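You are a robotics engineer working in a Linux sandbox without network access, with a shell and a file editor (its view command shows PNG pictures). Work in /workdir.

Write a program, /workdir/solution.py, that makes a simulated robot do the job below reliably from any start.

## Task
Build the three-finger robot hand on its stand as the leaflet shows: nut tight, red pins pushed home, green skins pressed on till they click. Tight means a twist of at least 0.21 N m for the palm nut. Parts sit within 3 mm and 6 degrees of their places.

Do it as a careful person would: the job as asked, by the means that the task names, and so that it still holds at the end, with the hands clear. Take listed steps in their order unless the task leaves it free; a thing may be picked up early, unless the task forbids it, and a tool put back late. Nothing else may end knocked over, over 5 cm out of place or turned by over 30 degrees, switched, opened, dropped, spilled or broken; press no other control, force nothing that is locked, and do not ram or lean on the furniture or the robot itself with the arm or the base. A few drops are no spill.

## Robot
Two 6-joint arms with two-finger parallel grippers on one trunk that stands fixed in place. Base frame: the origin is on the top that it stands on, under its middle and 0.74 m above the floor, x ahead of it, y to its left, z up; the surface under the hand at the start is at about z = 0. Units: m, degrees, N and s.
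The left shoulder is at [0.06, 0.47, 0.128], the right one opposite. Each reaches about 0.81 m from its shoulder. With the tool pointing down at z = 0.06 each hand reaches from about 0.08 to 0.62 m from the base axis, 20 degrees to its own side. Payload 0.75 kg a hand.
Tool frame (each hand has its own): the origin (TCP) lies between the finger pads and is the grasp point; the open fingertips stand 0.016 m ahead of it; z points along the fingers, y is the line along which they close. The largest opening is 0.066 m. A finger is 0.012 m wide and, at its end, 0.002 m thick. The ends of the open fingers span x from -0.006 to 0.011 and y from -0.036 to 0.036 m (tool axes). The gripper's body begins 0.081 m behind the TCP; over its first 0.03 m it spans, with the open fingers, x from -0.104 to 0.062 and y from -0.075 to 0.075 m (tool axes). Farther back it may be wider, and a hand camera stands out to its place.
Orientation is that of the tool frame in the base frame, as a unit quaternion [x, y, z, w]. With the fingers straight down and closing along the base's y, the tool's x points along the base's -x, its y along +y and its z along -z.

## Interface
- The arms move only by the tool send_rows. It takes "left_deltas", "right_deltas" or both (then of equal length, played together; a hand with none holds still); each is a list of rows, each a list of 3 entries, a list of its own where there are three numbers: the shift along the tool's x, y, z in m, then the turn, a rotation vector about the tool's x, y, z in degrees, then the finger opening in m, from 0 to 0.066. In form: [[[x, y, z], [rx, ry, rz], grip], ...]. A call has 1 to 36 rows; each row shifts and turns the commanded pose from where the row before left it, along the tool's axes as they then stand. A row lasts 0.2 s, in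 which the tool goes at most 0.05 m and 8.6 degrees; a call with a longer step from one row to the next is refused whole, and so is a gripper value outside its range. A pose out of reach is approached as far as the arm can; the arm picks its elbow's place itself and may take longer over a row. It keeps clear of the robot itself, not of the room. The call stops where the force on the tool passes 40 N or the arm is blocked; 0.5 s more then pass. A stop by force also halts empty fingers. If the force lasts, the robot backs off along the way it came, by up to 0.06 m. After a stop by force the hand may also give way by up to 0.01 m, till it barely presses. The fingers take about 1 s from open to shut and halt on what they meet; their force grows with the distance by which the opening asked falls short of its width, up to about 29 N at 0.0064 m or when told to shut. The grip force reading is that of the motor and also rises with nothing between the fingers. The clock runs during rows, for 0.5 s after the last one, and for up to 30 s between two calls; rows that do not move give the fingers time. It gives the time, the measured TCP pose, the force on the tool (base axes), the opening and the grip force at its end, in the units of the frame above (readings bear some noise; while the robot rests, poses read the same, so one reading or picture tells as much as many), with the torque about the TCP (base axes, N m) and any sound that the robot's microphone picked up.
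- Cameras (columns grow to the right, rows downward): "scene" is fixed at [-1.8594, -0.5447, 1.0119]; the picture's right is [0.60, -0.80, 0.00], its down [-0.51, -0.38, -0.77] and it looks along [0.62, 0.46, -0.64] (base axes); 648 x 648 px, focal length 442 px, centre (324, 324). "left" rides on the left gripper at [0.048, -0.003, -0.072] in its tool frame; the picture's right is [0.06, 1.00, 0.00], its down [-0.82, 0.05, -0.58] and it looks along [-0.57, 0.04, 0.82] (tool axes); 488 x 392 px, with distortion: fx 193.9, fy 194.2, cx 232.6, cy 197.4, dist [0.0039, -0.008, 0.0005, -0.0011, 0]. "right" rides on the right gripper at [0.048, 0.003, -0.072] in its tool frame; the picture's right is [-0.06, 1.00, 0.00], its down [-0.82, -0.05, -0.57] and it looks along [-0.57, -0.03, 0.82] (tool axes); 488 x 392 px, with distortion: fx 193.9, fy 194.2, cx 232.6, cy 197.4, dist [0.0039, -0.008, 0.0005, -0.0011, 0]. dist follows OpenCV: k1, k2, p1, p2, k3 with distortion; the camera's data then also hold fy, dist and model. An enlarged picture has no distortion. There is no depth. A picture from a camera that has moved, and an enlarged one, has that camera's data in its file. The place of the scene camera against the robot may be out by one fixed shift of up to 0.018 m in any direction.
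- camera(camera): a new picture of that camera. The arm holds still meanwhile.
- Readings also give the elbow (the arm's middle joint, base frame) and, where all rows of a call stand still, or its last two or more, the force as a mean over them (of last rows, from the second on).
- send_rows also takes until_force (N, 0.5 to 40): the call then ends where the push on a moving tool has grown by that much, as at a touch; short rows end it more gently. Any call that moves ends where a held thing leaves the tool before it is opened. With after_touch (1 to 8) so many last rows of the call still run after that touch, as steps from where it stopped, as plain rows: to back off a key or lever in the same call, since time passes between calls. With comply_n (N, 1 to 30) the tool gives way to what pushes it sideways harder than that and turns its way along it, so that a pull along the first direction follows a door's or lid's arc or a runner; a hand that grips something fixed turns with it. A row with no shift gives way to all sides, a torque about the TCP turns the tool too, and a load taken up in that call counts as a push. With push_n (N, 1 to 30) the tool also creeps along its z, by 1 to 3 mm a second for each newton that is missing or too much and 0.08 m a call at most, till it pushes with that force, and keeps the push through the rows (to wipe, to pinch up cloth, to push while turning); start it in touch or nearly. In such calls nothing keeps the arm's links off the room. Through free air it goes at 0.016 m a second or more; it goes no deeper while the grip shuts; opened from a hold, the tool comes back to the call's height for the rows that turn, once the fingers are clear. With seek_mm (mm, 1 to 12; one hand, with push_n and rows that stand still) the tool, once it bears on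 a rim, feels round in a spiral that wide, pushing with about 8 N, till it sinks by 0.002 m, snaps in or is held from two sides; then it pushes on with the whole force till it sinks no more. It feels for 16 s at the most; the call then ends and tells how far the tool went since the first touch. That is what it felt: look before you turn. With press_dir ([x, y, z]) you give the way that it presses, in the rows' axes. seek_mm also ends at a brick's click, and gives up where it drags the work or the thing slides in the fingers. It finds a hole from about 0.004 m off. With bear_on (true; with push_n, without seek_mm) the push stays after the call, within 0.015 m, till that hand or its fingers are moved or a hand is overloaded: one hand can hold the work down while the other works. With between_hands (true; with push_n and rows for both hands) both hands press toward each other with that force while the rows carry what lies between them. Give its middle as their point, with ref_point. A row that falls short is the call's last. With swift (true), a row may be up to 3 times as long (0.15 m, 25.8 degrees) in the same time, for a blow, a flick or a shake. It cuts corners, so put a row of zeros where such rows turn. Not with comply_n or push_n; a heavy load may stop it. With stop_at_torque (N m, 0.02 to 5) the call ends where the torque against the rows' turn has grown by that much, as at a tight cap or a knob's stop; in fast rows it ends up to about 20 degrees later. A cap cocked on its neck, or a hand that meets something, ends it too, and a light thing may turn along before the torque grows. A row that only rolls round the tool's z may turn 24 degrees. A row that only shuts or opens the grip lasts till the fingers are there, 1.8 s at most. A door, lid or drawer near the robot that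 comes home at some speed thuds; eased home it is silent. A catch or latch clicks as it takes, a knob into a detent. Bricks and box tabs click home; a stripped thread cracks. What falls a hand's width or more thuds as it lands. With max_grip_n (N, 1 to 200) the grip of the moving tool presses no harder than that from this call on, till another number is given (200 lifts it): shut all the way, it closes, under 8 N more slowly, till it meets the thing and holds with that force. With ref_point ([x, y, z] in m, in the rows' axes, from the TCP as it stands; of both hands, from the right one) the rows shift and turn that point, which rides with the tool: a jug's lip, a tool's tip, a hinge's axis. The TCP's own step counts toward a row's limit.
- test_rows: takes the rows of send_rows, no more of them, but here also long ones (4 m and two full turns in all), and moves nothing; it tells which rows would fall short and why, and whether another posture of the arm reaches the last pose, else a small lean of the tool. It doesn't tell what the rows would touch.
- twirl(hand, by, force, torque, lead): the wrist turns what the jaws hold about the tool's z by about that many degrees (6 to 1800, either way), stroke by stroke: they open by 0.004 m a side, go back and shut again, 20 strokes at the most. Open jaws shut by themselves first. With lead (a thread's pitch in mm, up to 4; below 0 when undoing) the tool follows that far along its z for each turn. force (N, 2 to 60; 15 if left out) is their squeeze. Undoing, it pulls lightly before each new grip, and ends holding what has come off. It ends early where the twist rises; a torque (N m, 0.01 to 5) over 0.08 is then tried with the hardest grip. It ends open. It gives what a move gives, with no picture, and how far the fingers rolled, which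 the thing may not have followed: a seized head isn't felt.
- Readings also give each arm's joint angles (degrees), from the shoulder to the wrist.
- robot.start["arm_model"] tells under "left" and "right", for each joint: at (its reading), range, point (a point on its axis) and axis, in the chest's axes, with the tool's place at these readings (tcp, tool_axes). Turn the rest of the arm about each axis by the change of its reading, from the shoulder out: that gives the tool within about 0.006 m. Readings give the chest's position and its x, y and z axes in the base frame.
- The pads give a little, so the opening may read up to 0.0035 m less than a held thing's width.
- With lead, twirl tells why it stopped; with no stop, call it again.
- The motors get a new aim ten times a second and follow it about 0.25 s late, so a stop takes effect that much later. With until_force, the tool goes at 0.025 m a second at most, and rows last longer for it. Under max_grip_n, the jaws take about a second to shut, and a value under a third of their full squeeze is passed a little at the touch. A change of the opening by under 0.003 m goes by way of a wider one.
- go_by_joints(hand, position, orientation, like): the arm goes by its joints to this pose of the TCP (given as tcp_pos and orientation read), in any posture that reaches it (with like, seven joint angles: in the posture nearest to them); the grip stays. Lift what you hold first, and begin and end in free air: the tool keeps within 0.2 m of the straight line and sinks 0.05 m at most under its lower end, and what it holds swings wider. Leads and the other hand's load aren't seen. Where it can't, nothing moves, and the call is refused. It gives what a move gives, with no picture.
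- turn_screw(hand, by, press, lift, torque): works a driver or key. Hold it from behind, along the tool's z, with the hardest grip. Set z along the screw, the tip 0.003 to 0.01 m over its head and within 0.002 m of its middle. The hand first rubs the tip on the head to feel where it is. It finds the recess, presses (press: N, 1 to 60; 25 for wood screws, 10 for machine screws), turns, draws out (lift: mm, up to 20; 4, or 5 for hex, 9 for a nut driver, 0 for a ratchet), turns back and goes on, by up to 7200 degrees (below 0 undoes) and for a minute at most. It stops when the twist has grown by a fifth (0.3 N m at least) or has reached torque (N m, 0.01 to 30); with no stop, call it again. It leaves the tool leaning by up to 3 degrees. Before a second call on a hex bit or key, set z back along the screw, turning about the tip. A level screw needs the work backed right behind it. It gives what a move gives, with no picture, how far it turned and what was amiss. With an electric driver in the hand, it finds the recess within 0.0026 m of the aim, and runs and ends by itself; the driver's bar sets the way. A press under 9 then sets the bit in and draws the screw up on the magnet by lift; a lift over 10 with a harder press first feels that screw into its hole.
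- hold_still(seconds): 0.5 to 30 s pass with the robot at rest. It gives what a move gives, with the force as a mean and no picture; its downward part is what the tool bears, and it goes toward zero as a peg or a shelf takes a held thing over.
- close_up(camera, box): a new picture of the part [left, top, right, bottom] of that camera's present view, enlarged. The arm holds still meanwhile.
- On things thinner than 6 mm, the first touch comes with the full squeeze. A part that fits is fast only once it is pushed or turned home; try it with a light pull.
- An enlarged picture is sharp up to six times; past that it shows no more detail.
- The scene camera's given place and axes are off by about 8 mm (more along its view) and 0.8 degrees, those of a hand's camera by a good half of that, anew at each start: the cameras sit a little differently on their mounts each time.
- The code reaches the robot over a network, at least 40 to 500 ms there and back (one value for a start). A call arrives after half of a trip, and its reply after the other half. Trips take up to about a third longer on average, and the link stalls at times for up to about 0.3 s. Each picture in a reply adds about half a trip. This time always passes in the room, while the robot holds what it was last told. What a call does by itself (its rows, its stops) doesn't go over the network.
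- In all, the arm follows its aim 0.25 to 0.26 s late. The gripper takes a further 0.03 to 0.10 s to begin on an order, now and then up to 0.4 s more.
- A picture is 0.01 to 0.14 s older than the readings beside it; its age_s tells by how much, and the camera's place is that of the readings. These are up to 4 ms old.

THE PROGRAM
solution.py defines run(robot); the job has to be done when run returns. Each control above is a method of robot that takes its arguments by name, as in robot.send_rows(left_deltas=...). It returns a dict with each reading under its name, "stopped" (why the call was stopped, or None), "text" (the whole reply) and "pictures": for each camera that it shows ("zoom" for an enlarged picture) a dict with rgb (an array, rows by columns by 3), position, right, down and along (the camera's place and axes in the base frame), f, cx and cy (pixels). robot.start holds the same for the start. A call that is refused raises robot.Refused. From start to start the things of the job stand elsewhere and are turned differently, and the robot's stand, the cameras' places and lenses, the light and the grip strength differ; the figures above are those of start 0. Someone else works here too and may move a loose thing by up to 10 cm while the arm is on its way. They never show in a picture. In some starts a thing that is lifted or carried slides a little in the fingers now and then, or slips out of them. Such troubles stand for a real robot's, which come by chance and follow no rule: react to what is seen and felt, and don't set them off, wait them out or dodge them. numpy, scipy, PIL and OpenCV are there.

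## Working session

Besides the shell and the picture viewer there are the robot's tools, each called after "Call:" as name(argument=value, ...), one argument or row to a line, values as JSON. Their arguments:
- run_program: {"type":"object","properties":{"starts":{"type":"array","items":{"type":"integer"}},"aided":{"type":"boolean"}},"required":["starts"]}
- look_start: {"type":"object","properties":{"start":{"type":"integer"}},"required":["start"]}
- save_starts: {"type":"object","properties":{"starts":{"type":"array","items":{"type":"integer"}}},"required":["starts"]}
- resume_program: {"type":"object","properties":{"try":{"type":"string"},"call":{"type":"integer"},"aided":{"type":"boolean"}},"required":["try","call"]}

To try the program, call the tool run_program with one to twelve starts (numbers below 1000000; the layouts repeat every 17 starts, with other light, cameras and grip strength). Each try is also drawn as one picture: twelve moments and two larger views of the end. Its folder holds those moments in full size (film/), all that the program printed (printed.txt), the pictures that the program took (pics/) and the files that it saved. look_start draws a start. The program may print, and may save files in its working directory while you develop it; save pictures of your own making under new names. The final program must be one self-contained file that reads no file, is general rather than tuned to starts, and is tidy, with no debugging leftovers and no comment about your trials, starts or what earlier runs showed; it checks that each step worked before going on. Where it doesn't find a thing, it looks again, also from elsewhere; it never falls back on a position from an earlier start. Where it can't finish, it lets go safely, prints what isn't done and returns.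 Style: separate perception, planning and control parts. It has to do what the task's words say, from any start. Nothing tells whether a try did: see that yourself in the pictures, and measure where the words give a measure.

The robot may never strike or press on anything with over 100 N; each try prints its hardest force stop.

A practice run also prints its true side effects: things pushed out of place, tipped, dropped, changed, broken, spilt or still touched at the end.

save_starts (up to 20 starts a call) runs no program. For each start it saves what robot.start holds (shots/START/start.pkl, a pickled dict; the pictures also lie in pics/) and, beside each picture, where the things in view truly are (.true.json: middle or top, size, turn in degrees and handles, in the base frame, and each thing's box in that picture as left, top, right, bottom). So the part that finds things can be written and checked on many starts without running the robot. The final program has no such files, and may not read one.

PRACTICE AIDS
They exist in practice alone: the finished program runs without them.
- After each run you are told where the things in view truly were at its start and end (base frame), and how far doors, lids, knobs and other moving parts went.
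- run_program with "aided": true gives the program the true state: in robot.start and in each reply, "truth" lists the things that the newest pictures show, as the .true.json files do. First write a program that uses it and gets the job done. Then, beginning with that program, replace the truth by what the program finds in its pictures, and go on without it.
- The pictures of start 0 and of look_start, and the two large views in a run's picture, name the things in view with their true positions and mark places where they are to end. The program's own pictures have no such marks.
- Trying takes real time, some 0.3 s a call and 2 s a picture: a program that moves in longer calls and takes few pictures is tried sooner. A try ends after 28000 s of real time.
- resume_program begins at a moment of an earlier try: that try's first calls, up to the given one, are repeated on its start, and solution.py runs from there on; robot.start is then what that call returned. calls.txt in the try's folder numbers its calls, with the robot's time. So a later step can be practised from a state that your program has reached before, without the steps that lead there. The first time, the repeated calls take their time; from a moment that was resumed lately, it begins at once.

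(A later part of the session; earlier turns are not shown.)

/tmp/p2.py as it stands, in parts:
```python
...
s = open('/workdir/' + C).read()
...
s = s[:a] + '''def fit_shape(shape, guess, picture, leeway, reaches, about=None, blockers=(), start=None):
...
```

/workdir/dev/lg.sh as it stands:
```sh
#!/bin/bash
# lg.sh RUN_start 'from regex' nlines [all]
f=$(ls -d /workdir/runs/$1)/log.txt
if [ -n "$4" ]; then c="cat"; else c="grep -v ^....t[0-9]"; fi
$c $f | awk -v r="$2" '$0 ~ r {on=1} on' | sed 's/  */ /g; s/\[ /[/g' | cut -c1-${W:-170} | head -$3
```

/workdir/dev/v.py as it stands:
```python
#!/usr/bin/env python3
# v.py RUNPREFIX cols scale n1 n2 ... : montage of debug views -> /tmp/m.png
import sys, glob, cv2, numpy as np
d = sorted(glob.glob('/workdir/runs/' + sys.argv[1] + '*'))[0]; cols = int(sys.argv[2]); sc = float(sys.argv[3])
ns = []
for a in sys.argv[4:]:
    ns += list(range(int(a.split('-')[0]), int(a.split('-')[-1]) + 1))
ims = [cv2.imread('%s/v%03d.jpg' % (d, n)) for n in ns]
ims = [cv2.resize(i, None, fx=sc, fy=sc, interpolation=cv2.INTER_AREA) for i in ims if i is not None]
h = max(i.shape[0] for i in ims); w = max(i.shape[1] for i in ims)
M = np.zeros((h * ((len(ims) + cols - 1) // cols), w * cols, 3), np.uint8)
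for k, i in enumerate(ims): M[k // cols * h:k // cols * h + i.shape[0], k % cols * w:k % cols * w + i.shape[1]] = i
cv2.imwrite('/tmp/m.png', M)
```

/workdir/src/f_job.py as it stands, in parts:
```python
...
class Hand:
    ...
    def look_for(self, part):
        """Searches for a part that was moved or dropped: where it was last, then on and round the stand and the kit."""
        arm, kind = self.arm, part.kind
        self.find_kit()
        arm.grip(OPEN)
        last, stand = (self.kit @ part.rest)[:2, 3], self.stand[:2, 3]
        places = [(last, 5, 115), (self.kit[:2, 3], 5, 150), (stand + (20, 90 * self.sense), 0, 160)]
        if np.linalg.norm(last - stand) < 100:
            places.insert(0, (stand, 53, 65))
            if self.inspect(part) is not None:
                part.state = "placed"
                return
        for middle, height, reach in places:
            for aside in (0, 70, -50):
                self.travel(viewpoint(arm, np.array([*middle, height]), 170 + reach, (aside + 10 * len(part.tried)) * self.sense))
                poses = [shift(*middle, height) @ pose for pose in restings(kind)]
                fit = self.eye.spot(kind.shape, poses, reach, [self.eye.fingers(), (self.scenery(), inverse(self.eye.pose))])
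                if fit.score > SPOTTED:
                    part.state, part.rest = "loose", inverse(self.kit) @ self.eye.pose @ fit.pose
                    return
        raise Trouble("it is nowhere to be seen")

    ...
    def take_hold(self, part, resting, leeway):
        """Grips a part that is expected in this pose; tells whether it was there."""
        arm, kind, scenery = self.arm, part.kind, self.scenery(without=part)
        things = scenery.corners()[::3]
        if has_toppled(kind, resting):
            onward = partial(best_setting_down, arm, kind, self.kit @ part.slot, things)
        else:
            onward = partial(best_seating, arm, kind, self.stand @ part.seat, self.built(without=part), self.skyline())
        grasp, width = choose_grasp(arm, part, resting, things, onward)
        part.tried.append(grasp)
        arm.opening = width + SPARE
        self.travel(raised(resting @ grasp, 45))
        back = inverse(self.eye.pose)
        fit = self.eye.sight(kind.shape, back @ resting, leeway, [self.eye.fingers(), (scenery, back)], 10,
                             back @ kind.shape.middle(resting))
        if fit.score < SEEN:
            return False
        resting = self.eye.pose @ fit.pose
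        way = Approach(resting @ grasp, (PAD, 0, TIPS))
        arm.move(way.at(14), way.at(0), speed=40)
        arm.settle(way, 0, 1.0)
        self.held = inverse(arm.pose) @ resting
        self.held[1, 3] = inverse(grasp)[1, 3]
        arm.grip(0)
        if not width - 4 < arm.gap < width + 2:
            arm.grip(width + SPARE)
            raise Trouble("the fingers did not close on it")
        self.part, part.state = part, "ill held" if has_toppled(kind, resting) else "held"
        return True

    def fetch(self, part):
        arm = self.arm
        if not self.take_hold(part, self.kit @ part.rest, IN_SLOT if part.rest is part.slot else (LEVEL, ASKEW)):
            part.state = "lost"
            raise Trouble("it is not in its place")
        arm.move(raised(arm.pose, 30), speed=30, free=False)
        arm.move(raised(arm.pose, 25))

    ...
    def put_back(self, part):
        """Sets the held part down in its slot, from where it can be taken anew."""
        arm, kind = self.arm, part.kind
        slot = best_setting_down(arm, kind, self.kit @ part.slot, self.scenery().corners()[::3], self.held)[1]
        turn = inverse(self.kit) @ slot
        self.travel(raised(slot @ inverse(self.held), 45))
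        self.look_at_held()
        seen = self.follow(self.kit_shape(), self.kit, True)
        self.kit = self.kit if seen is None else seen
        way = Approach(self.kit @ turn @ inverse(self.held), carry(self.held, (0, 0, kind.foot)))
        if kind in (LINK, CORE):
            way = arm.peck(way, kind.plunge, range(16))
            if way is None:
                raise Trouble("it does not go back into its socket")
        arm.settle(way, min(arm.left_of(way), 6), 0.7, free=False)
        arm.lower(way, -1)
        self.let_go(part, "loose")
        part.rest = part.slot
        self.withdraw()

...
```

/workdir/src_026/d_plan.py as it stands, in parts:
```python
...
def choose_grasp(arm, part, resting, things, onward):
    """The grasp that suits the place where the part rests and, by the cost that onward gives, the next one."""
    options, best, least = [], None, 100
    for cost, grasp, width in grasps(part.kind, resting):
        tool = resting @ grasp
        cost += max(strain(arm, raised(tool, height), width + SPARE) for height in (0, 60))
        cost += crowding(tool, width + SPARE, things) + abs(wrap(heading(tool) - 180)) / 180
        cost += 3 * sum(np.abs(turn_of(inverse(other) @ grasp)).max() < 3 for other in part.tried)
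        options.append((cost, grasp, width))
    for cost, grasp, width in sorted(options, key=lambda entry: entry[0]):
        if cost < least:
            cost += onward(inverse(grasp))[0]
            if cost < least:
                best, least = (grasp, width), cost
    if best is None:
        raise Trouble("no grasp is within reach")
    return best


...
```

Call:
run_program(
  starts=[130,131,132,133,134,135,136,137,138,139,140,141],
  aided=true,
)

```text
start 130: the program ran to its end; ended at 1584 s after 757 calls; force stops 0; side effects: none; picture: runs/027_start130/film.png
truly, at the start (base frame, m): palm stand middle [0.148, -0.042, 0.042], turned -63.0 degrees; palm cover middle [0.135, 0.244, 0.019], turned -100.0 degrees; knuckle middle [0.041, 0.288, 0.028], turned -100.0 degrees; finger link middle [0.207, -0.206, 0.042], turned -92.0 degrees; knuckle middle [0.03, 0.223, 0.028], turned -100.0 degrees; finger link middle [0.205, -0.268, 0.042], turned -92.0 degrees; knuckle middle [0.019, 0.158, 0.028], turned -100.0 degrees; finger link middle [0.202, -0.33, 0.042], turned -92.0 degrees; backdrop cloth middle [0.324, 0.408, 0.02], its own corners [[0.223, 0.483, 0.005], [0.269, 0.387, 0.001], [0.374, 0.317, 0.001], [0.364, 0.528, 0.001]], 28% lying open; finger kit board middle [0.125, -0.265, 0.015], turned -92.0 degrees
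truly, at the end (base frame, m): palm stand middle [0.148, -0.042, 0.042], turned -63.0 degrees; palm cover middle [0.134, 0.243, 0.019], turned 20.0 degrees; knuckle middle [0.041, 0.288, 0.028], turned -100.0 degrees; finger link middle [0.256, -0.205, 0.012], turned 179.0 degrees; hinge pin middle [0.146, -0.202, 0.014], turned -91.0 degrees; sensor core middle [0.092, -0.201, 0.026], turned -92.0 degrees; knuckle middle [0.03, 0.223, 0.028], turned -100.0 degrees; finger link middle [0.202, -0.265, 0.042], turned -91.0 degrees; hinge pin middle [0.145, -0.264, 0.014], turned -91.0 degrees; sensor core middle [0.09, -0.263, 0.026], turned -91.0 degrees; knuckle middle [0.019, 0.158, 0.028], turned -100.0 degrees; finger link middle [0.201, -0.327, 0.042], turned -91.0 degrees; hinge pin middle [0.145, -0.325, 0.013], turned -91.0 degrees; sensor core middle [0.089, -0.325, 0.026], turned -91.0 degrees; fingertip skin middle [0.047, -0.2, 0.02], turned -91.0 degrees; fingertip skin middle [0.046, -0.262, 0.02], turned -91.0 degrees

start 131: the program ran to its end; ended at 846 s after 316 calls; force stops 0; side effects: none; picture: runs/027_start131/film.png
truly, at the start (base frame, m): palm stand middle [0.158, -0.047, 0.042], turned -68.0 degrees; palm cover middle [0.133, 0.254, 0.019], turned -90.0 degrees; knuckle middle [0.033, 0.281, 0.028], turned -90.0 degrees; finger link middle [0.232, -0.205, 0.042], turned -90.0 degrees; knuckle middle [0.033, 0.215, 0.028], turned -90.0 degrees; finger link middle [0.232, -0.267, 0.042], turned -90.0 degrees; knuckle middle [0.033, 0.149, 0.028], turned -90.0 degrees; finger link middle [0.232, -0.329, 0.042], turned -90.0 degrees; palm nut middle [0.15, 0.148, 0.014], turned -90.0 degrees; backdrop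 cloth middle [0.324, 0.408, 0.02], its own corners [[0.223, 0.483, 0.005], [0.269, 0.387, 0.001], [0.374, 0.317, 0.001], [0.364, 0.528, 0.001]], 28% lying open; robot hand leaflet middle [0.459, -0.122, 0.133], turned -104.0 degrees; finger kit board middle [0.152, -0.268, 0.015], turned -90.0 degrees
truly, at the end (base frame, m): palm stand middle [0.158, -0.047, 0.042], turned -68.0 degrees; palm cover middle [0.133, 0.253, 0.019], turned -90.0 degrees; knuckle middle [0.033, 0.282, 0.028], turned -90.0 degrees; finger link middle [0.232, -0.205, 0.042], turned -90.0 degrees; hinge pin middle [0.177, -0.206, 0.014], turned -89.0 degrees; sensor core middle [0.14, -0.206, 0.02], turned -103.0 degrees; knuckle middle [0.033, 0.215, 0.028], turned -90.0 degrees; finger link middle [0.232, -0.267, 0.042], turned -90.0 degrees; hinge pin middle [0.175, -0.267, 0.014], turned -90.0 degrees; sensor core middle [0.12, -0.268, 0.026], turned -90.0 degrees; knuckle middle [0.033, 0.15, 0.028], turned -90.0 degrees; finger link middle [0.233, -0.329, 0.042], turned 91.0 degrees; hinge pin middle [0.176, -0.33, 0.014], turned -89.0 degrees; sensor core middle [0.121, -0.33, 0.026], turned -90.0 degrees; fingertip skin middle [0.076, -0.206, 0.02], turned -90.0 degrees; fingertip skin middle [0.059, -0.292, 0.017], turned 11.0 degrees

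start 132: the program ran to its end; ended at 843 s after 302 calls; force stops 1, the hardest at 53 N; side effects: none; picture: runs/027_start132/film.png
truly, at the start (base frame, m): palm stand middle [0.156, -0.022, 0.042], turned -122.0 degrees; palm cover middle [0.131, 0.256, 0.019], turned -91.0 degrees; knuckle middle [0.032, 0.286, 0.028], turned -91.0 degrees; finger link middle [0.171, -0.206, 0.042], turned -89.0 degrees; knuckle middle [0.03, 0.22, 0.028], turned -91.0 degrees; finger link middle [0.172, -0.268, 0.042], turned -89.0 degrees; knuckle middle [0.029, 0.154, 0.028], turned -91.0 degrees; finger link middle [0.172, -0.33, 0.042], turned -89.0 degrees; palm nut middle [0.146, 0.15, 0.014], turned -91.0 degrees; backdrop cloth middle [0.324, 0.408, 0.02], its own corners [[0.223, 0.483, 0.005], [0.269, 0.387, 0.001], [0.374, 0.317, 0.001], [0.364, 0.528, 0.001]], 28% lying open; robot hand leaflet middle [0.448, -0.097, 0.133], turned -101.0 degrees; finger kit board middle [0.092, -0.269, 0.015], turned -89.0 degrees; knuckle kit board middle [0.092, 0.219, 0.008], turned -91.0 degrees
truly, at the end (base frame, m): palm stand middle [0.156, -0.022, 0.042], turned -122.0 degrees; palm cover middle [0.131, 0.256, 0.019], turned 29.0 degrees; knuckle middle [0.032, 0.286, 0.028], turned -91.0 degrees; finger link middle [0.171, -0.206, 0.042], turned -89.0 degrees; hinge pin middle [0.114, -0.207, 0.014], turned -89.0 degrees; sensor core middle [0.059, -0.207, 0.026], turned -90.0 degrees; knuckle middle [0.031, 0.22, 0.028], turned -91.0 degrees; finger link middle [0.172, -0.268, 0.042], turned -89.0 degrees; hinge pin middle [0.115, -0.269, 0.014], turned -89.0 degrees; sensor core middle [0.06, -0.27, 0.026], turned -89.0 degrees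; knuckle middle [0.029, 0.154, 0.028], turned -91.0 degrees; finger link middle [0.141, -0.39, 0.011], turned 158.0 degrees; hinge pin middle [0.116, -0.331, 0.014], turned -89.0 degrees; sensor core middle [0.037, -0.321, 0.017], turned -25.0 degrees; palm nut middle [0.145, 0.15, 0.014], turned -91.0 degrees; fingertip skin middle [0.015, -0.208, 0.02], turned -89.0 degrees

start 133: the program ran to its end; ended at 911 s after 349 calls; force stops 0; side effects: none; picture: runs/027_start133/film.png
truly, at the start (base frame, m): palm stand middle [0.142, -0.037, 0.042], turned -90.0 degrees; palm cover middle [0.161, 0.265, 0.019], turned -91.0 degrees; knuckle middle [0.062, 0.296, 0.028], turned -91.0 degrees; finger link middle [0.199, -0.209, 0.042], turned -87.0 degrees; hinge pin middle [0.142, -0.212, 0.014], turned -87.0 degrees; knuckle middle [0.06, 0.23, 0.028], turned -91.0 degrees; finger link middle [0.203, -0.271, 0.042], turned -87.0 degrees; hinge pin middle [0.146, -0.274, 0.014], turned -87.0 degrees; knuckle middle [0.059, 0.164, 0.028], turned -91.0 degrees; finger link middle [0.206, -0.333, 0.042], turned -87.0 degrees; hinge pin middle [0.149, -0.336, 0.014], turned -87.0 degrees; palm nut middle [0.176, 0.159, 0.014], turned -91.0 degrees; fingertip skin middle [0.043, -0.218, 0.02], turned -87.0 degrees; fingertip skin middle [0.047, -0.28, 0.02], turned -87.0 degrees; fingertip skin middle [0.051, -0.342, 0.02], turned -87.0 degrees; backdrop cloth middle [0.324, 0.408, 0.02], its own corners [[0.223, 0.483, 0.005], [0.269, 0.387, 0.001], [0.374, 0.317, 0.001], [0.364, 0.528, 0.001]], 28% lying open
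truly, at the end (base frame, m): palm stand middle [0.142, -0.037, 0.042], turned -90.0 degrees; palm cover middle [0.161, 0.266, 0.019], turned 28.0 degrees; knuckle middle [0.062, 0.296, 0.028], turned -91.0 degrees; finger link middle [0.199, -0.209, 0.042], turned -86.0 degrees; hinge pin middle [0.142, -0.213, 0.014], turned -87.0 degrees; sensor core middle [0.088, -0.237, 0.017], turned 79.0 degrees; knuckle middle [0.06, 0.23, 0.028], turned -91.0 degrees; finger link middle [0.202, -0.271, 0.042], turned -87.0 degrees; hinge pin middle [0.147, -0.274, 0.014], turned -87.0 degrees; sensor core middle [0.09, -0.278, 0.026], turned -87.0 degrees; knuckle middle [0.059, 0.163, 0.028], turned -91.0 degrees; finger link middle [0.206, -0.333, 0.042], turned -87.0 degrees; hinge pin middle [0.149, -0.337, 0.014], turned -87.0 degrees; sensor core middle [0.094, -0.34, 0.026], turned -87.0 degrees; palm nut middle [0.175, 0.16, 0.014], turned -91.0 degrees; fingertip skin middle [0.047, -0.28, 0.02], turned -113.0 degrees

start 134: the program ran to its end; ended at 1302 s after 523 calls; force stops 0; side effects: none; picture: runs/027_start134/film.png
truly, at the start (base frame, m): palm stand middle [0.152, -0.042, 0.042], turned -114.0 degrees; palm cover middle [0.115, 0.251, 0.019], turned -87.0 degrees; knuckle middle [0.014, 0.275, 0.028], turned -87.0 degrees; finger link middle [0.21, -0.198, 0.042], turned -90.0 degrees; knuckle middle [0.017, 0.209, 0.028], turned -87.0 degrees; finger link middle [0.21, -0.26, 0.042], turned -90.0 degrees; knuckle middle [0.02, 0.143, 0.028], turned -87.0 degrees; finger link middle [0.21, -0.322, 0.042], turned -90.0 degrees; palm nut middle [0.137, 0.146, 0.014], turned -87.0 degrees; backdrop cloth middle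 [0.324, 0.408, 0.02], its own corners [[0.223, 0.483, 0.005], [0.269, 0.387, 0.001], [0.374, 0.317, 0.001], [0.364, 0.528, 0.001]], 28% lying open; robot hand leaflet middle [0.468, 0.056, 0.133], turned -79.0 degrees; finger kit board middle [0.13, -0.26, 0.015], turned -90.0 degrees
truly, at the end (base frame, m): palm stand middle [0.152, -0.042, 0.042], turned -114.0 degrees; palm cover middle [0.115, 0.251, 0.019], turned -87.0 degrees; knuckle middle [0.013, 0.274, 0.028], turned -87.0 degrees; finger link middle [0.217, -0.249, 0.04], turned -94.0 degrees; hinge pin middle [0.161, -0.217, 0.014], turned -94.0 degrees; sensor core middle [0.106, -0.213, 0.026], turned -92.0 degrees; knuckle middle [0.017, 0.209, 0.028], turned -87.0 degrees; finger link middle [0.213, -0.282, 0.042], turned -94.0 degrees; hinge pin middle [0.156, -0.278, 0.014], turned -95.0 degrees; sensor core middle [0.101, -0.274, 0.026], turned -93.0 degrees; knuckle middle [0.02, 0.143, 0.028], turned -87.0 degrees; finger link middle [0.209, -0.345, 0.042], turned -94.0 degrees; hinge pin middle [0.152, -0.34, 0.014], turned -95.0 degrees; sensor core middle [0.097, -0.336, 0.026], turned -95.0 degrees; palm nut middle [0.135, 0.138, 0.017], turned -84.0 degrees; fingertip skin middle [0.063, -0.208, 0.02], turned 103.0 degrees

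start 135: the program ran to its end; ended at 854 s after 356 calls; force stops 0; side effects: none; picture: runs/027_start135/film.png
truly, at the start (base frame, m): palm stand middle [0.195, -0.025, 0.042], turned -69.0 degrees; palm cover middle [0.186, 0.241, 0.019], turned -92.0 degrees; knuckle middle [0.087, 0.272, 0.028], turned -92.0 degrees; finger link middle [0.194, -0.212, 0.042], turned -89.0 degrees; knuckle middle [0.085, 0.206, 0.028], turned -92.0 degrees; finger link middle [0.195, -0.274, 0.042], turned -89.0 degrees; knuckle middle [0.082, 0.14, 0.028], turned -92.0 degrees; finger link middle [0.196, -0.336, 0.042], turned -89.0 degrees; backdrop cloth middle [0.324, 0.408, 0.02], its own corners [[0.223, 0.483, 0.005], [0.269, 0.387, 0.001], [0.374, 0.317, 0.001], [0.364, 0.528, 0.001]], 28% lying open; finger kit board middle [0.115, -0.276, 0.015], turned -89.0 degrees; robot hand leaflet middle [0.457, -0.019, 0.133], turned -88.0 degrees; knuckle kit board middle [0.147, 0.204, 0.008], turned -92.0 degrees
truly, at the end (base frame, m): palm stand middle [0.195, -0.025, 0.042], turned -69.0 degrees; palm cover middle [0.185, 0.24, 0.019], turned 29.0 degrees; knuckle middle [0.086, 0.273, 0.028], turned -92.0 degrees; finger link middle [0.194, -0.213, 0.042], turned -89.0 degrees; hinge pin middle [0.134, -0.215, 0.013], turned -85.0 degrees; sensor core middle [0.081, -0.216, 0.026], turned -82.0 degrees; knuckle middle [0.084, 0.206, 0.028], turned -92.0 degrees; finger link middle [0.195, -0.275, 0.042], turned -89.0 degrees; hinge pin middle [0.138, -0.276, 0.014], turned -89.0 degrees; sensor core middle [0.083, -0.278, 0.026], turned -89.0 degrees; knuckle middle [0.082, 0.141, 0.028], turned -92.0 degrees; finger link middle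 [0.196, -0.337, 0.042], turned -89.0 degrees; hinge pin middle [0.139, -0.338, 0.014], turned -89.0 degrees; sensor core middle [0.084, -0.34, 0.026], turned -89.0 degrees; fingertip skin middle [0.038, -0.217, 0.02], turned -89.0 degrees; fingertip skin middle [0.039, -0.279, 0.02], turned -89.0 degrees

start 136: the program ran to its end; ended at 1159 s after 433 calls; force stops 0; side effects: none; picture: runs/027_start136/film.png
truly, at the start (base frame, m): palm stand middle [0.183, -0.05, 0.042], turned -82.0 degrees; palm cover middle [0.128, 0.25, 0.019], turned -93.0 degrees; knuckle middle [0.03, 0.283, 0.028], turned -93.0 degrees; finger link middle [0.2, -0.202, 0.042], turned -91.0 degrees; knuckle middle [0.027, 0.217, 0.028], turned -93.0 degrees; finger link middle [0.199, -0.264, 0.042], turned -91.0 degrees; hinge pin middle [0.142, -0.263, 0.014], turned -91.0 degrees; knuckle middle [0.024, 0.151, 0.028], turned -93.0 degrees; finger link middle [0.197, -0.326, 0.042], turned -91.0 degrees; hinge pin middle [0.14, -0.325, 0.014], turned -91.0 degrees; fingertip skin middle [0.041, -0.322, 0.02], turned -91.0 degrees; backdrop cloth middle [0.324, 0.408, 0.02], its own corners [[0.223, 0.483, 0.005], [0.269, 0.387, 0.001], [0.374, 0.317, 0.001], [0.364, 0.528, 0.001]], 28% lying open; finger kit board middle [0.119, -0.262, 0.015], turned -91.0 degrees; robot hand leaflet middle [0.451, -0.154, 0.133], turned -108.0 degrees
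truly, at the end (base frame, m): palm stand middle [0.183, -0.05, 0.042], turned -82.0 degrees; palm cover middle [0.132, 0.249, 0.026], turned -94.0 degrees; knuckle middle [0.029, 0.283, 0.028], turned -92.0 degrees; finger link middle [0.2, -0.202, 0.042], turned -92.0 degrees; hinge pin middle [0.144, -0.2, 0.014], turned -92.0 degrees; sensor core middle [0.089, -0.198, 0.026], turned -92.0 degrees; knuckle middle [0.026, 0.217, 0.028], turned -92.0 degrees; finger link middle [0.198, -0.264, 0.042], turned -92.0 degrees; hinge pin middle [0.137, -0.266, 0.017], turned -98.0 degrees; sensor core middle [0.066, -0.257, 0.02], turned -100.0 degrees; knuckle middle [0.024, 0.151, 0.028], turned -92.0 degrees; finger link middle [0.196, -0.326, 0.042], turned -92.0 degrees; hinge pin middle [0.139, -0.324, 0.014], turned -92.0 degrees; sensor core middle [0.084, -0.322, 0.026], turned -92.0 degrees; palm nut middle [0.141, 0.144, 0.014], turned -97.0 degrees; fingertip skin middle [0.045, -0.195, 0.02], turned -107.0 degrees

start 137: the program ran to its end; ended at 1245 s after 453 calls; force stops 0; side effects: none; picture: runs/027_start137/film.png
truly, at the start (base frame, m): palm stand middle [0.159, -0.057, 0.042], turned -75.0 degrees; palm cover middle [0.153, 0.257, 0.019], turned -94.0 degrees; knuckle middle [0.055, 0.292, 0.028], turned -94.0 degrees; finger link middle [0.225, -0.205, 0.042], turned -90.0 degrees; hinge pin middle [0.168, -0.205, 0.014], turned -90.0 degrees; sensor core middle [0.113, -0.205, 0.026], turned -90.0 degrees; knuckle middle [0.05, 0.227, 0.028], turned -94.0 degrees; finger link middle [0.224, -0.267, 0.042], turned -90.0 degrees; hinge pin middle [0.167, -0.267, 0.014], turned -90.0 degrees; sensor core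 middle [0.112, -0.267, 0.026], turned -90.0 degrees; knuckle middle [0.045, 0.161, 0.028], turned -94.0 degrees; finger link middle [0.224, -0.329, 0.042], turned -90.0 degrees; hinge pin middle [0.167, -0.329, 0.014], turned -90.0 degrees; sensor core middle [0.112, -0.329, 0.026], turned -90.0 degrees; backdrop cloth middle [0.324, 0.408, 0.02], its own corners [[0.223, 0.483, 0.005], [0.269, 0.387, 0.001], [0.374, 0.317, 0.001], [0.364, 0.528, 0.001]], 28% lying open; finger kit board middle [0.144, -0.267, 0.015], turned -90.0 degrees
truly, at the end (base frame, m): palm stand middle [0.159, -0.057, 0.042], turned -75.0 degrees; palm cover middle [0.154, 0.252, 0.026], turned -97.0 degrees; knuckle middle [0.055, 0.292, 0.028], turned -94.0 degrees; finger link middle [0.224, -0.207, 0.042], turned -90.0 degrees; hinge pin middle [0.167, -0.206, 0.014], turned -90.0 degrees; sensor core middle [0.111, -0.206, 0.026], turned -91.0 degrees; knuckle middle [0.051, 0.226, 0.028], turned -95.0 degrees; finger link middle [0.223, -0.269, 0.042], turned -90.0 degrees; hinge pin middle [0.166, -0.268, 0.014], turned -90.0 degrees; sensor core middle [0.111, -0.268, 0.026], turned -90.0 degrees; knuckle middle [0.045, 0.161, 0.028], turned -94.0 degrees; finger link middle [0.223, -0.331, 0.042], turned -90.0 degrees; hinge pin middle [0.203, -0.473, 0.007], turned 107.0 degrees; sensor core middle [0.111, -0.33, 0.026], turned -90.0 degrees; palm nut middle [0.161, 0.15, 0.014], turned -95.0 degrees; fingertip skin middle [0.069, -0.205, 0.02], turned -164.0 degrees

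start 138: the program ran to its end; ended at 1318 s after 475 calls; force stops 5, the hardest at 41 N; side effects: none; picture: runs/027_start138/film.png
truly, at the start (base frame, m): palm stand middle [0.197, -0.037, 0.042], turned -67.0 degrees; palm cover middle [0.132, 0.238, 0.019], turned -94.0 degrees; knuckle middle [0.034, 0.273, 0.028], turned -94.0 degrees; finger link middle [0.225, -0.216, 0.042], turned -94.0 degrees; hinge pin middle [0.168, -0.212, 0.014], turned -94.0 degrees; knuckle middle [0.03, 0.207, 0.028], turned -94.0 degrees; finger link middle [0.22, -0.278, 0.042], turned -94.0 degrees; hinge pin middle [0.164, -0.274, 0.014], turned -94.0 degrees; knuckle middle [0.026, 0.141, 0.028], turned -94.0 degrees; finger link middle [0.216, -0.34, 0.042], turned -94.0 degrees; hinge pin middle [0.159, -0.336, 0.014], turned -94.0 degrees; palm nut middle [0.142, 0.131, 0.014], turned -94.0 degrees; fingertip skin middle [0.069, -0.205, 0.02], turned -94.0 degrees; fingertip skin middle [0.065, -0.267, 0.02], turned -94.0 degrees; backdrop cloth middle [0.324, 0.408, 0.02], its own corners [[0.223, 0.483, 0.005], [0.269, 0.387, 0.001], [0.374, 0.317, 0.001], [0.364, 0.528, 0.001]], 28% lying open; finger kit board middle [0.141, -0.272, 0.015], turned -94.0 degrees
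truly, at the end (base frame, m): palm stand middle [0.197, -0.037, 0.042], turned -67.0 degrees; palm cover middle [0.132, 0.238, 0.019], turned -94.0 degrees; knuckle middle [0.035, 0.271, 0.028], turned -93.0 degrees; finger link middle [0.225, -0.216, 0.042], turned -94.0 degrees; hinge pin middle [0.168, -0.212, 0.014], turned -94.0 degrees; sensor core middle [0.114, -0.208, 0.026], turned -94.0 degrees; knuckle middle [0.03, 0.207, 0.028], turned -94.0 degrees; finger link middle [0.22, -0.279, 0.042], turned 86.0 degrees; hinge pin middle [0.164, -0.274, 0.014], turned -94.0 degrees; sensor core middle [0.083, -0.314, 0.017], turned -99.0 degrees; knuckle middle [0.026, 0.141, 0.028], turned -94.0 degrees; finger link middle [0.216, -0.34, 0.042], turned -94.0 degrees; hinge pin middle [0.16, -0.336, 0.013], turned -93.0 degrees; sensor core middle [0.104, -0.332, 0.026], turned -94.0 degrees; palm nut middle [0.142, 0.132, 0.014], turned -96.0 degrees; fingertip skin middle [0.071, -0.204, 0.02], turned -84.0 degrees

start 139: the program ran to its end; ended at 1391 s after 479 calls; force stops 0; side effects: none; picture: runs/027_start139/film.png
truly, at the start (base frame, m): palm stand middle [0.14, -0.011, 0.042], turned -101.0 degrees; palm cover middle [0.155, 0.242, 0.019], turned -94.0 degrees; knuckle middle [0.057, 0.276, 0.028], turned -94.0 degrees; finger link middle [0.206, -0.204, 0.042], turned -90.0 degrees; sensor core middle [0.094, -0.204, 0.026], turned -90.0 degrees; knuckle middle [0.052, 0.211, 0.028], turned -94.0 degrees; finger link middle [0.206, -0.266, 0.042], turned -90.0 degrees; sensor core middle [0.094, -0.266, 0.026], turned -90.0 degrees; knuckle middle [0.048, 0.145, 0.028], turned -94.0 degrees; finger link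 middle [0.206, -0.328, 0.042], turned -90.0 degrees; sensor core middle [0.094, -0.328, 0.026], turned -90.0 degrees; palm nut middle [0.165, 0.135, 0.014], turned -94.0 degrees; fingertip skin middle [0.05, -0.203, 0.02], turned -90.0 degrees; fingertip skin middle [0.05, -0.265, 0.02], turned -90.0 degrees; fingertip skin middle [0.05, -0.327, 0.02], turned -90.0 degrees; backdrop cloth middle [0.324, 0.408, 0.02], its own corners [[0.223, 0.483, 0.005], [0.269, 0.387, 0.001], [0.374, 0.317, 0.001], [0.364, 0.528, 0.001]], 28% lying open
truly, at the end (base frame, m): palm stand middle [0.14, -0.011, 0.042], turned -101.0 degrees; palm cover middle [0.152, 0.237, 0.026], turned 19.0 degrees; knuckle middle [0.057, 0.276, 0.028], turned -94.0 degrees; finger link middle [0.206, -0.204, 0.042], turned -90.0 degrees; hinge pin middle [0.149, -0.204, 0.014], turned -91.0 degrees; sensor core middle [0.094, -0.204, 0.026], turned -90.0 degrees; knuckle middle [0.052, 0.21, 0.028], turned -94.0 degrees; finger link middle [0.206, -0.266, 0.042], turned -90.0 degrees; hinge pin middle [0.149, -0.266, 0.014], turned -90.0 degrees; sensor core middle [0.094, -0.266, 0.026], turned -90.0 degrees; knuckle middle [0.047, 0.144, 0.028], turned -94.0 degrees; finger link middle [0.251, -0.357, 0.014], turned 67.0 degrees; hinge pin middle [0.152, -0.328, 0.014], turned -87.0 degrees; sensor core middle [0.125, -0.359, 0.017], turned 95.0 degrees; palm nut middle [0.164, 0.134, 0.014], turned -97.0 degrees; fingertip skin middle [0.05, -0.203, 0.02], turned -90.0 degrees

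start 140: the program ran to its end; ended at 1362 s after 489 calls; force stops 0; side effects: none; picture: runs/027_start140/film.png
truly, at the start (base frame, m): palm stand middle [0.135, -0.04, 0.042], turned -92.0 degrees; palm cover middle [0.158, 0.248, 0.019], turned -98.0 degrees; knuckle middle [0.063, 0.289, 0.028], turned -98.0 degrees; finger link middle [0.179, -0.204, 0.042], turned -89.0 degrees; hinge pin middle [0.122, -0.205, 0.014], turned -89.0 degrees; knuckle middle [0.054, 0.223, 0.028], turned -98.0 degrees; finger link middle [0.18, -0.266, 0.042], turned -89.0 degrees; hinge pin middle [0.123, -0.267, 0.014], turned -89.0 degrees; knuckle middle [0.046, 0.158, 0.028], turned -98.0 degrees; finger link middle [0.181, -0.328, 0.042], turned -89.0 degrees; hinge pin middle [0.124, -0.329, 0.014], turned -89.0 degrees; backdrop cloth middle [0.324, 0.408, 0.02], its own corners [[0.223, 0.483, 0.005], [0.269, 0.387, 0.001], [0.374, 0.317, 0.001], [0.364, 0.528, 0.001]], 28% lying open; finger kit board middle [0.1, -0.267, 0.015], turned -89.0 degrees; robot hand leaflet middle [0.462, -0.009, 0.133], turned -95.0 degrees; knuckle kit board middle [0.116, 0.215, 0.008], turned -98.0 degrees
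truly, at the end (base frame, m): palm stand middle [0.135, -0.04, 0.042], turned -92.0 degrees; palm cover middle [0.158, 0.247, 0.019], turned 23.0 degrees; knuckle middle [0.063, 0.289, 0.028], turned -97.0 degrees; finger link middle [0.179, -0.204, 0.042], turned -89.0 degrees; hinge pin middle [0.098, -0.219, 0.014], turned -88.0 degrees; sensor core middle [0.073, -0.143, 0.01], turned -92.0 degrees; knuckle middle [0.055, 0.223, 0.028], turned -98.0 degrees; finger link middle [0.18, -0.266, 0.042], turned -89.0 degrees; hinge pin middle [0.123, -0.267, 0.014], turned -89.0 degrees; sensor core middle [0.068, -0.268, 0.026], turned -89.0 degrees; knuckle middle [0.046, 0.158, 0.028], turned -97.0 degrees; finger link middle [0.203, -0.38, 0.012], turned -84.0 degrees; hinge pin middle [0.124, -0.329, 0.014], turned -89.0 degrees; sensor core middle [0.069, -0.33, 0.026], turned -89.0 degrees; fingertip skin middle [0.025, -0.207, 0.02], turned -44.0 degrees; fingertip skin middle [0.024, -0.268, 0.02], turned -89.0 degrees

start 141: the program ran to its end; ended at 1045 s after 399 calls; force stops 6, the hardest at 54 N; side effects: none; picture: runs/027_start141/film.png
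truly, at the start (base frame, m): palm stand middle [0.192, -0.032, 0.042], turned -74.0 degrees; palm cover middle [0.147, 0.237, 0.019], turned -103.0 degrees; knuckle middle [0.056, 0.286, 0.028], turned -103.0 degrees; finger link middle [0.204, -0.201, 0.042], turned -88.0 degrees; hinge pin middle [0.147, -0.203, 0.014], turned -88.0 degrees; sensor core middle [0.092, -0.205, 0.026], turned -88.0 degrees; knuckle middle [0.041, 0.222, 0.028], turned -103.0 degrees; finger link middle [0.206, -0.263, 0.042], turned -88.0 degrees; hinge pin middle [0.149, -0.265, 0.014], turned -88.0 degrees; sensor core middle [0.094, -0.267, 0.026], turned -88.0 degrees; knuckle middle [0.027, 0.158, 0.028], turned -103.0 degrees; finger link middle [0.208, -0.325, 0.042], turned -88.0 degrees; hinge pin middle [0.151, -0.327, 0.014], turned -88.0 degrees; palm nut middle [0.141, 0.13, 0.014], turned -103.0 degrees; fingertip skin middle [0.048, -0.207, 0.02], turned -88.0 degrees; fingertip skin middle [0.05, -0.269, 0.02], turned -88.0 degrees
truly, at the end (base frame, m): palm stand middle [0.192, -0.032, 0.042], turned -74.0 degrees; palm cover middle [0.148, 0.237, 0.019], turned -102.0 degrees; knuckle middle [0.056, 0.285, 0.028], turned -103.0 degrees; finger link middle [0.203, -0.2, 0.042], turned -88.0 degrees; hinge pin middle [0.146, -0.203, 0.014], turned -88.0 degrees; sensor core middle [0.091, -0.205, 0.026], turned -88.0 degrees; knuckle middle [0.041, 0.222, 0.028], turned -103.0 degrees; finger link middle [0.205, -0.263, 0.042], turned 93.0 degrees; hinge pin middle [0.15, -0.264, 0.014], turned 91.0 degrees; sensor core middle [0.094, -0.266, 0.026], turned -138.0 degrees; knuckle middle [0.027, 0.157, 0.028], turned -103.0 degrees; finger link middle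 [0.208, -0.324, 0.042], turned -88.0 degrees; hinge pin middle [0.151, -0.326, 0.014], turned -88.0 degrees; sensor core middle [0.096, -0.329, 0.026], turned -88.0 degrees; palm nut middle [0.142, 0.13, 0.014], turned -112.0 degrees; fingertip skin middle [0.058, -0.082, 0.01], turned -88.0 degrees
```

```bash
cd /workdir; for s in $(seq 130 141); do grep -E "^(RESULT|Trace)" runs/027_start$s/log.txt | sed "s/^RESULT/$s/; s/it is not in its place/NIP/g; s/it is nowhere to be seen/NOWHERE/; s/, ''//g; s/a move was stopped: stopped in row/STOP/g; s/the fingers did not close on it/NOCLOSE/g; s/no grasp is within reach/NOGRASP/g; s/it does not go back into its socket/NOSOCKET/g" | grep -v "OK.*\[\]" | cut -c1-170; done; grep -h RESULT runs/027_*/log.txt | awk '{print $2,$3}' | sort | uniq -c
```

```text
130 knuckle OK 133s ['NIP']
130 skin FAIL 52s ['NOGRASP', 'NOGRASP', 'NOGRASP', 'NOGRASP', 'NOGRASP']
130 core FAIL 414s ['NOWHERE', 'it is nowhere to be seen']
130 link FAIL 594s ['NOSOCKET', 'NOSOCKET', 'NOSOCKET', 'NOSOCKET', 'NOSOCKET']
131 skin FAIL 54s ['NOGRASP', 'NOGRASP', 'NOGRASP', 'NOGRASP', 'NOGRASP']
131 core FAIL 96s ['NOGRASP', 'NOGRASP', 'NOGRASP', 'NOGRASP', 'NOGRASP']
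132 skin FAIL 241s ['NIP', 'NIP', 'NIP', 'NIP', 'STOP 8 (ri']
132 core FAIL 70s ['NOGRASP', 'NOGRASP', 'NOGRASP', 'NOGRASP', 'NOGRASP']
132 link FAIL 48s ['NOGRASP', 'NOGRASP', 'NOGRASP', 'NOGRASP', 'NOGRASP']
133 knuckle OK 135s ['NIP']
133 skin OK 119s ['NIP']
133 core FAIL 132s ['NOGRASP', 'NOGRASP', 'NOGRASP', 'NOGRASP', 'NOGRASP']
133 link OK 145s ['NIP']
134 nut FAIL 124s ['NOGRASP', 'NOGRASP', 'NOGRASP', 'NOGRASP', 'NOGRASP']
134 link FAIL 565s ['NIP', 'NOWHERE', 'it is nowhere to be seen']
136 core FAIL 48s ['NOGRASP', 'NOGRASP', 'NOGRASP', 'NOGRASP', 'NOGRASP']
136 pin FAIL 469s ['NOWHERE', 'it is nowhere to be seen']
137 pin FAIL 438s ['NOWHERE', 'it is nowhere to be seen']
138 skin FAIL 133s ['STOP 6 (ri', 'STOP 4 (ri', 'STOP 4 (ri', 'STOP 4 (ri', 'STOP 4 (ri']
138 core FAIL 436s ['NOWHERE', 'it is nowhere to be seen']
138 link OK 299s ['NIP']
139 core FAIL 409s ['NOWHERE', 'it is nowhere to be seen']
139 link FAIL 409s ['NOWHERE', 'it is nowhere to be seen']
140 nut OK 257s ['NOWHERE']
140 skin OK 198s ['NOCLOSE', 'NIP']
140 core FAIL 47s ['NOGRASP', 'NOGRASP', 'NOGRASP', 'NOGRASP', 'NOGRASP']
140 pin OK 558s ['NOWHERE']
140 link FAIL 52s ['NOGRASP', 'NOGRASP', 'NOGRASP', 'NOGRASP', 'NOGRASP']
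141 skin FAIL 131s ['STOP 4 (ri', 'STOP 8 (ri', 'STOP 4 (ri', 'STOP 4 (ri', 'STOP 9 (ri']
141 core OK 233s ['STOP 4 (ri']
      8 core FAIL
      4 core OK
     12 cover OK
     12 knuckle OK
      5 link FAIL
      7 link OK
      1 nut FAIL
     11 nut OK
      2 pin FAIL
     10 pin OK
      5 skin FAIL
      7 skin OK
```

```bash
cd /workdir && for s in 132 138 141; do echo == $s; W=230 dev/lg.sh 027_start$s 'DROP skin' 200 all | grep -E "DROP|TRUE|SPOT|stopped in|HOLD|sight.*x[56]" | grep -v "EXTRA\|TROUBLE" | sed 's/stopped in row.*stopped in/stop/; s/lead \[[^]]*\]//' | cut -c1-190 | head -13; done
```

```text
== 132
DROP skin h 46 tilt 0
 TRUE fingertip skin [38. -259. 17.] -73.0 90
SPOT v042 score 0.96 n 83 [42.09 -261.78 17.85] lean 90 looks 4 5.4s
 sight v044 x5.1 score 0.31 n 35 off [-2.7 -6.94 -1.5 0.16 0.01 -0. ]
HOLD False gap 30.0 0.2 lean 45 base 64 [64.75 1.9 133.08 31.89 82.66 -148.38]
SPOT v048 score 0.85 n 22 [21.93 -267.49 18.41] lean 0 looks 2 5.4s
 sight v050 x5.9 score 0.16 n 30 off [1.82 -0.25 -0.13 0.04 -0.01 0.01]
HOLD False gap 30.0 0.0 lean 10 base 49 [109.69 -18.4 141.11 -10.27 62.71 115.13]
SPOT v054 score 0.78 n 23 [20.73 -223.56 17.23] lean 0 looks 1 3.2s
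 sight v056 x6.0 score 0.12 n 15 off [3.72 10.56 1.26 -0.01 0. 0.01]
HOLD False gap 30.0 0.1 lean 10 base 93 [89.87 -11.52 135.42 12.26 57.97 83.36]
SPOT v060 score 0.92 n 24 [20.58 -221.1 17.38] lean 3 looks 1 2.8s
 sight v062 x6.0 score 0.23 n 23 off [-5.49 7.42 0.32 0.07 0.02 0.71]
== 138
DROP skin h 48 tilt 24
 TRUE fingertip skin [69. -206. 20.] -94.0 0
 TRUE fingertip skin [74. -230. 17.] 48.0 90
 TRUE fingertip skin [61. -329. 20.] -94.0 0
SPOT v040 score 0.86 n 81 [66.19 -230.98 18.79] lean 90 looks 3 5.6s
 sight v042 x5.9 score 0.92 n 65 off [1.2 -1.08 0.71 0.12 0.09 -0. ]
 t404 r rows 6 at [64.02 -221.91 36.27]  F [0.2 -2.3 4.3] gap 30.0 tw 0.10 stopped in row 6 (right hand): the force on the tool passed its limit at 40 N (the readings are from after the stop
 sight v043 x5.9 score 0.94 n 64 off [1.31 -1.16 0.74 0.06 0.06 -0. ]
 t416 r rows 6 at [62.86 -222.39 37.01]  F [0.4 -1.3 2. ] gap 30.0 tw 0.02 stopped in row 4 (right hand): the force on the tool passed its limit at 41 N (the readings are from after the stop
 t434 r rows 6 at [63.39 -225.15 39.7 ]  F [-1.2 -3.1 5.1] gap 31.6 tw 0.03 stopped in row 4 (right hand): the force on the tool passed its limit at 41 N (the readings are from after the sto
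 t446 r rows 6 at [63.62 -224.33 39.33]  F [1.6 -2.3 3.7] gap 29.6 tw 0.00 stopped in row 4 (right hand): the force on the tool passed its limit at 40 N (the readings are from after the stop
 sight v046 x5.9 score 0.91 n 64 off [1.19 -1.93 0.69 0.23 0.12 0. ]
 t464 r rows 6 at [62.74 -223.31 35.5 ]  F [-0.2 -1.7 5. ] gap 29.3 tw 0.02 stopped in row 4 (right hand): the force on the tool passed its limit at 40 N (the readings are from after the sto
== 141
DROP skin h 48 tilt 14
 TRUE fingertip skin [58. -82. 10.] -88.0 90
 TRUE fingertip skin [50. -269. 20.] -88.0 0
SPOT v052 score 0.92 n 64 [51.84 -84.31 11.35] lean 90 looks 1 3.0s
 sight v054 x5.5 score 0.92 n 53 off [0.95 2.37 0.93 -0.09 -0.21 0. ]
 t496 r rows 7 at [56.91 -78.56 37.6 ]  F [0.9 0.5 2.4] gap 30.1 tw 0.09 stopped in row 4 (right hand): the force on the tool passed its limit at 53 N (the readings are from after the stop);
 sight v055 x5.2 score 0.96 n 53 off [0.69 2.42 1.28 -0.15 -0.24 0. ]
 t504 r rows 11 at [57.39 -78.86 45.26]  F [0.1 -0.9 3.4] gap 30.1 tw 0.05 stopped in row 8 (right hand): the force on the tool passed its limit at 52 N (the readings are from after the stop
 sight v056 x6.0 score 0.92 n 65 off [1.06 2.53 1.02 0.24 -0.05 -0. ]
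 t525 r rows 6 at [60.29 -76.15 31.47]  F [0.6 1.8 0.2] gap 30.1 tw 0.02 stopped in row 4 (right hand): the force on the tool passed its limit at 47 N (the readings are from after the stop);
 sight v057 x5.4 score 0.93 n 54 off [0.92 2.39 1.12 -0.09 -0.22 0. ]
 t545 r rows 7 at [57.13 -78.66 37.4 ]  F [-0.4 0.1 4.8] gap 30.1 tw -0.00 stopped in row 4 (right hand): the force on the tool passed its limit at 54 N (the readings are from after the stop
 sight v058 x5.2 score 0.96 n 53 off [0.76 2.54 1.2 -0. -0.28 0. ]
```

```bash
cd /workdir && python3 dev/v.py 027_start132 4 0.5 42 43 44 48 49 50 54 55; cp /tmp/m.png /tmp/a.png; python3 dev/v.py 027_start141 4 0.5 52 53 54 55;  cp /tmp/m.png /tmp/b.png; python3 dev/v.py 027_start138 4 0.5 40 41 42 43; python3 -c "
import cv2, numpy as np
cv2.imwrite('/tmp/m.png', np.vstack([cv2.imread('/tmp/%s.png' % n) for n in 'abm']))"; grep -B3 -A1 "passed its limit at 53" runs/027_start141/log.txt | sed 's/  */ /g' | cut -c1-330 | head -6; grep -A12 "DROP skin" runs/027_start138/log.txt >/dev/null; grep -B3 "passed its limit at 40" runs/027_start138/log.txt | sed 's/  */ /g' | cut -c1-250 | head -4
```

```text
 t491 r rows 39 at [ 56.92 -84.5 66.6 ] lead [ 0.13 0.09 -0.12 0.12 0.16 -0.03] F [-2.1 -4.6 -1.3] gap 30.1 tw 0.03 
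 sight v054 x5.5 score 0.92 n 53 off [ 0.95 2.37 0.93 -0.09 -0.21 0. ]
 t494 r rows 10 at [ 56.87 -79.47 37.28] lead [ 0. 2.08 0.39 0.13 -1.17 -2.16] F [ -1.7 -10. 22.9] gap 30.1 tw 0.73 
 EXTRA 195 {'stops so far': '1, the hardest at 53 N', 'stopped in row 4 (right hand)': 'the force on the tool passed its limit at 53 N (the readings are from after the stop); the commanded pose is now the measured one'}
 t496 r rows 7 at [ 56.91 -78.56 37.6 ] lead [0. 1.07 0.37 0. 0. 0. ] F [0.9 0.5 2.4] gap 30.1 tw 0.09 stopped in row 4 (right hand): the force on the tool passed its limit at 53 N (the readings are from after the stop); the commanded pose is now the measured one stops so far: 1, the hardest at 53 N stopped in row 4 (right hand)
TROUBLE in settle a move was stopped: stopped in row 4 (right hand): the force on the tool passed its limit at 53 N (the readings are from after the stop); the commanded pose is now the measured one
 t399 r rows 23 at [ 60.26 -224.67 70.55] lead [ 0.18 -0.19 0.28 -0.19 0.06 0.17] F [-1.3 3.8 -0.6] gap 30.0 tw -0.02 
 sight v042 x5.9 score 0.92 n 65 off [ 1.2 -1.08 0.71 0.12 0.09 -0. ]
 t403 r rows 11 at [ 63.13 -221.71 36.06] lead [-0.09 1.63 0.38 0.99 -1.47 -1.19] F [ 1. -5.5 24.4] gap 29.6 tw 0.29 
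 EXTRA 155 {'stops so far': '1, the hardest at 40 N', 'stopped in row 6 (right hand)': 'the force on the tool passed its limit at 40 N (the readings are from after the stop); the commanded pose is now the measured one'}
```

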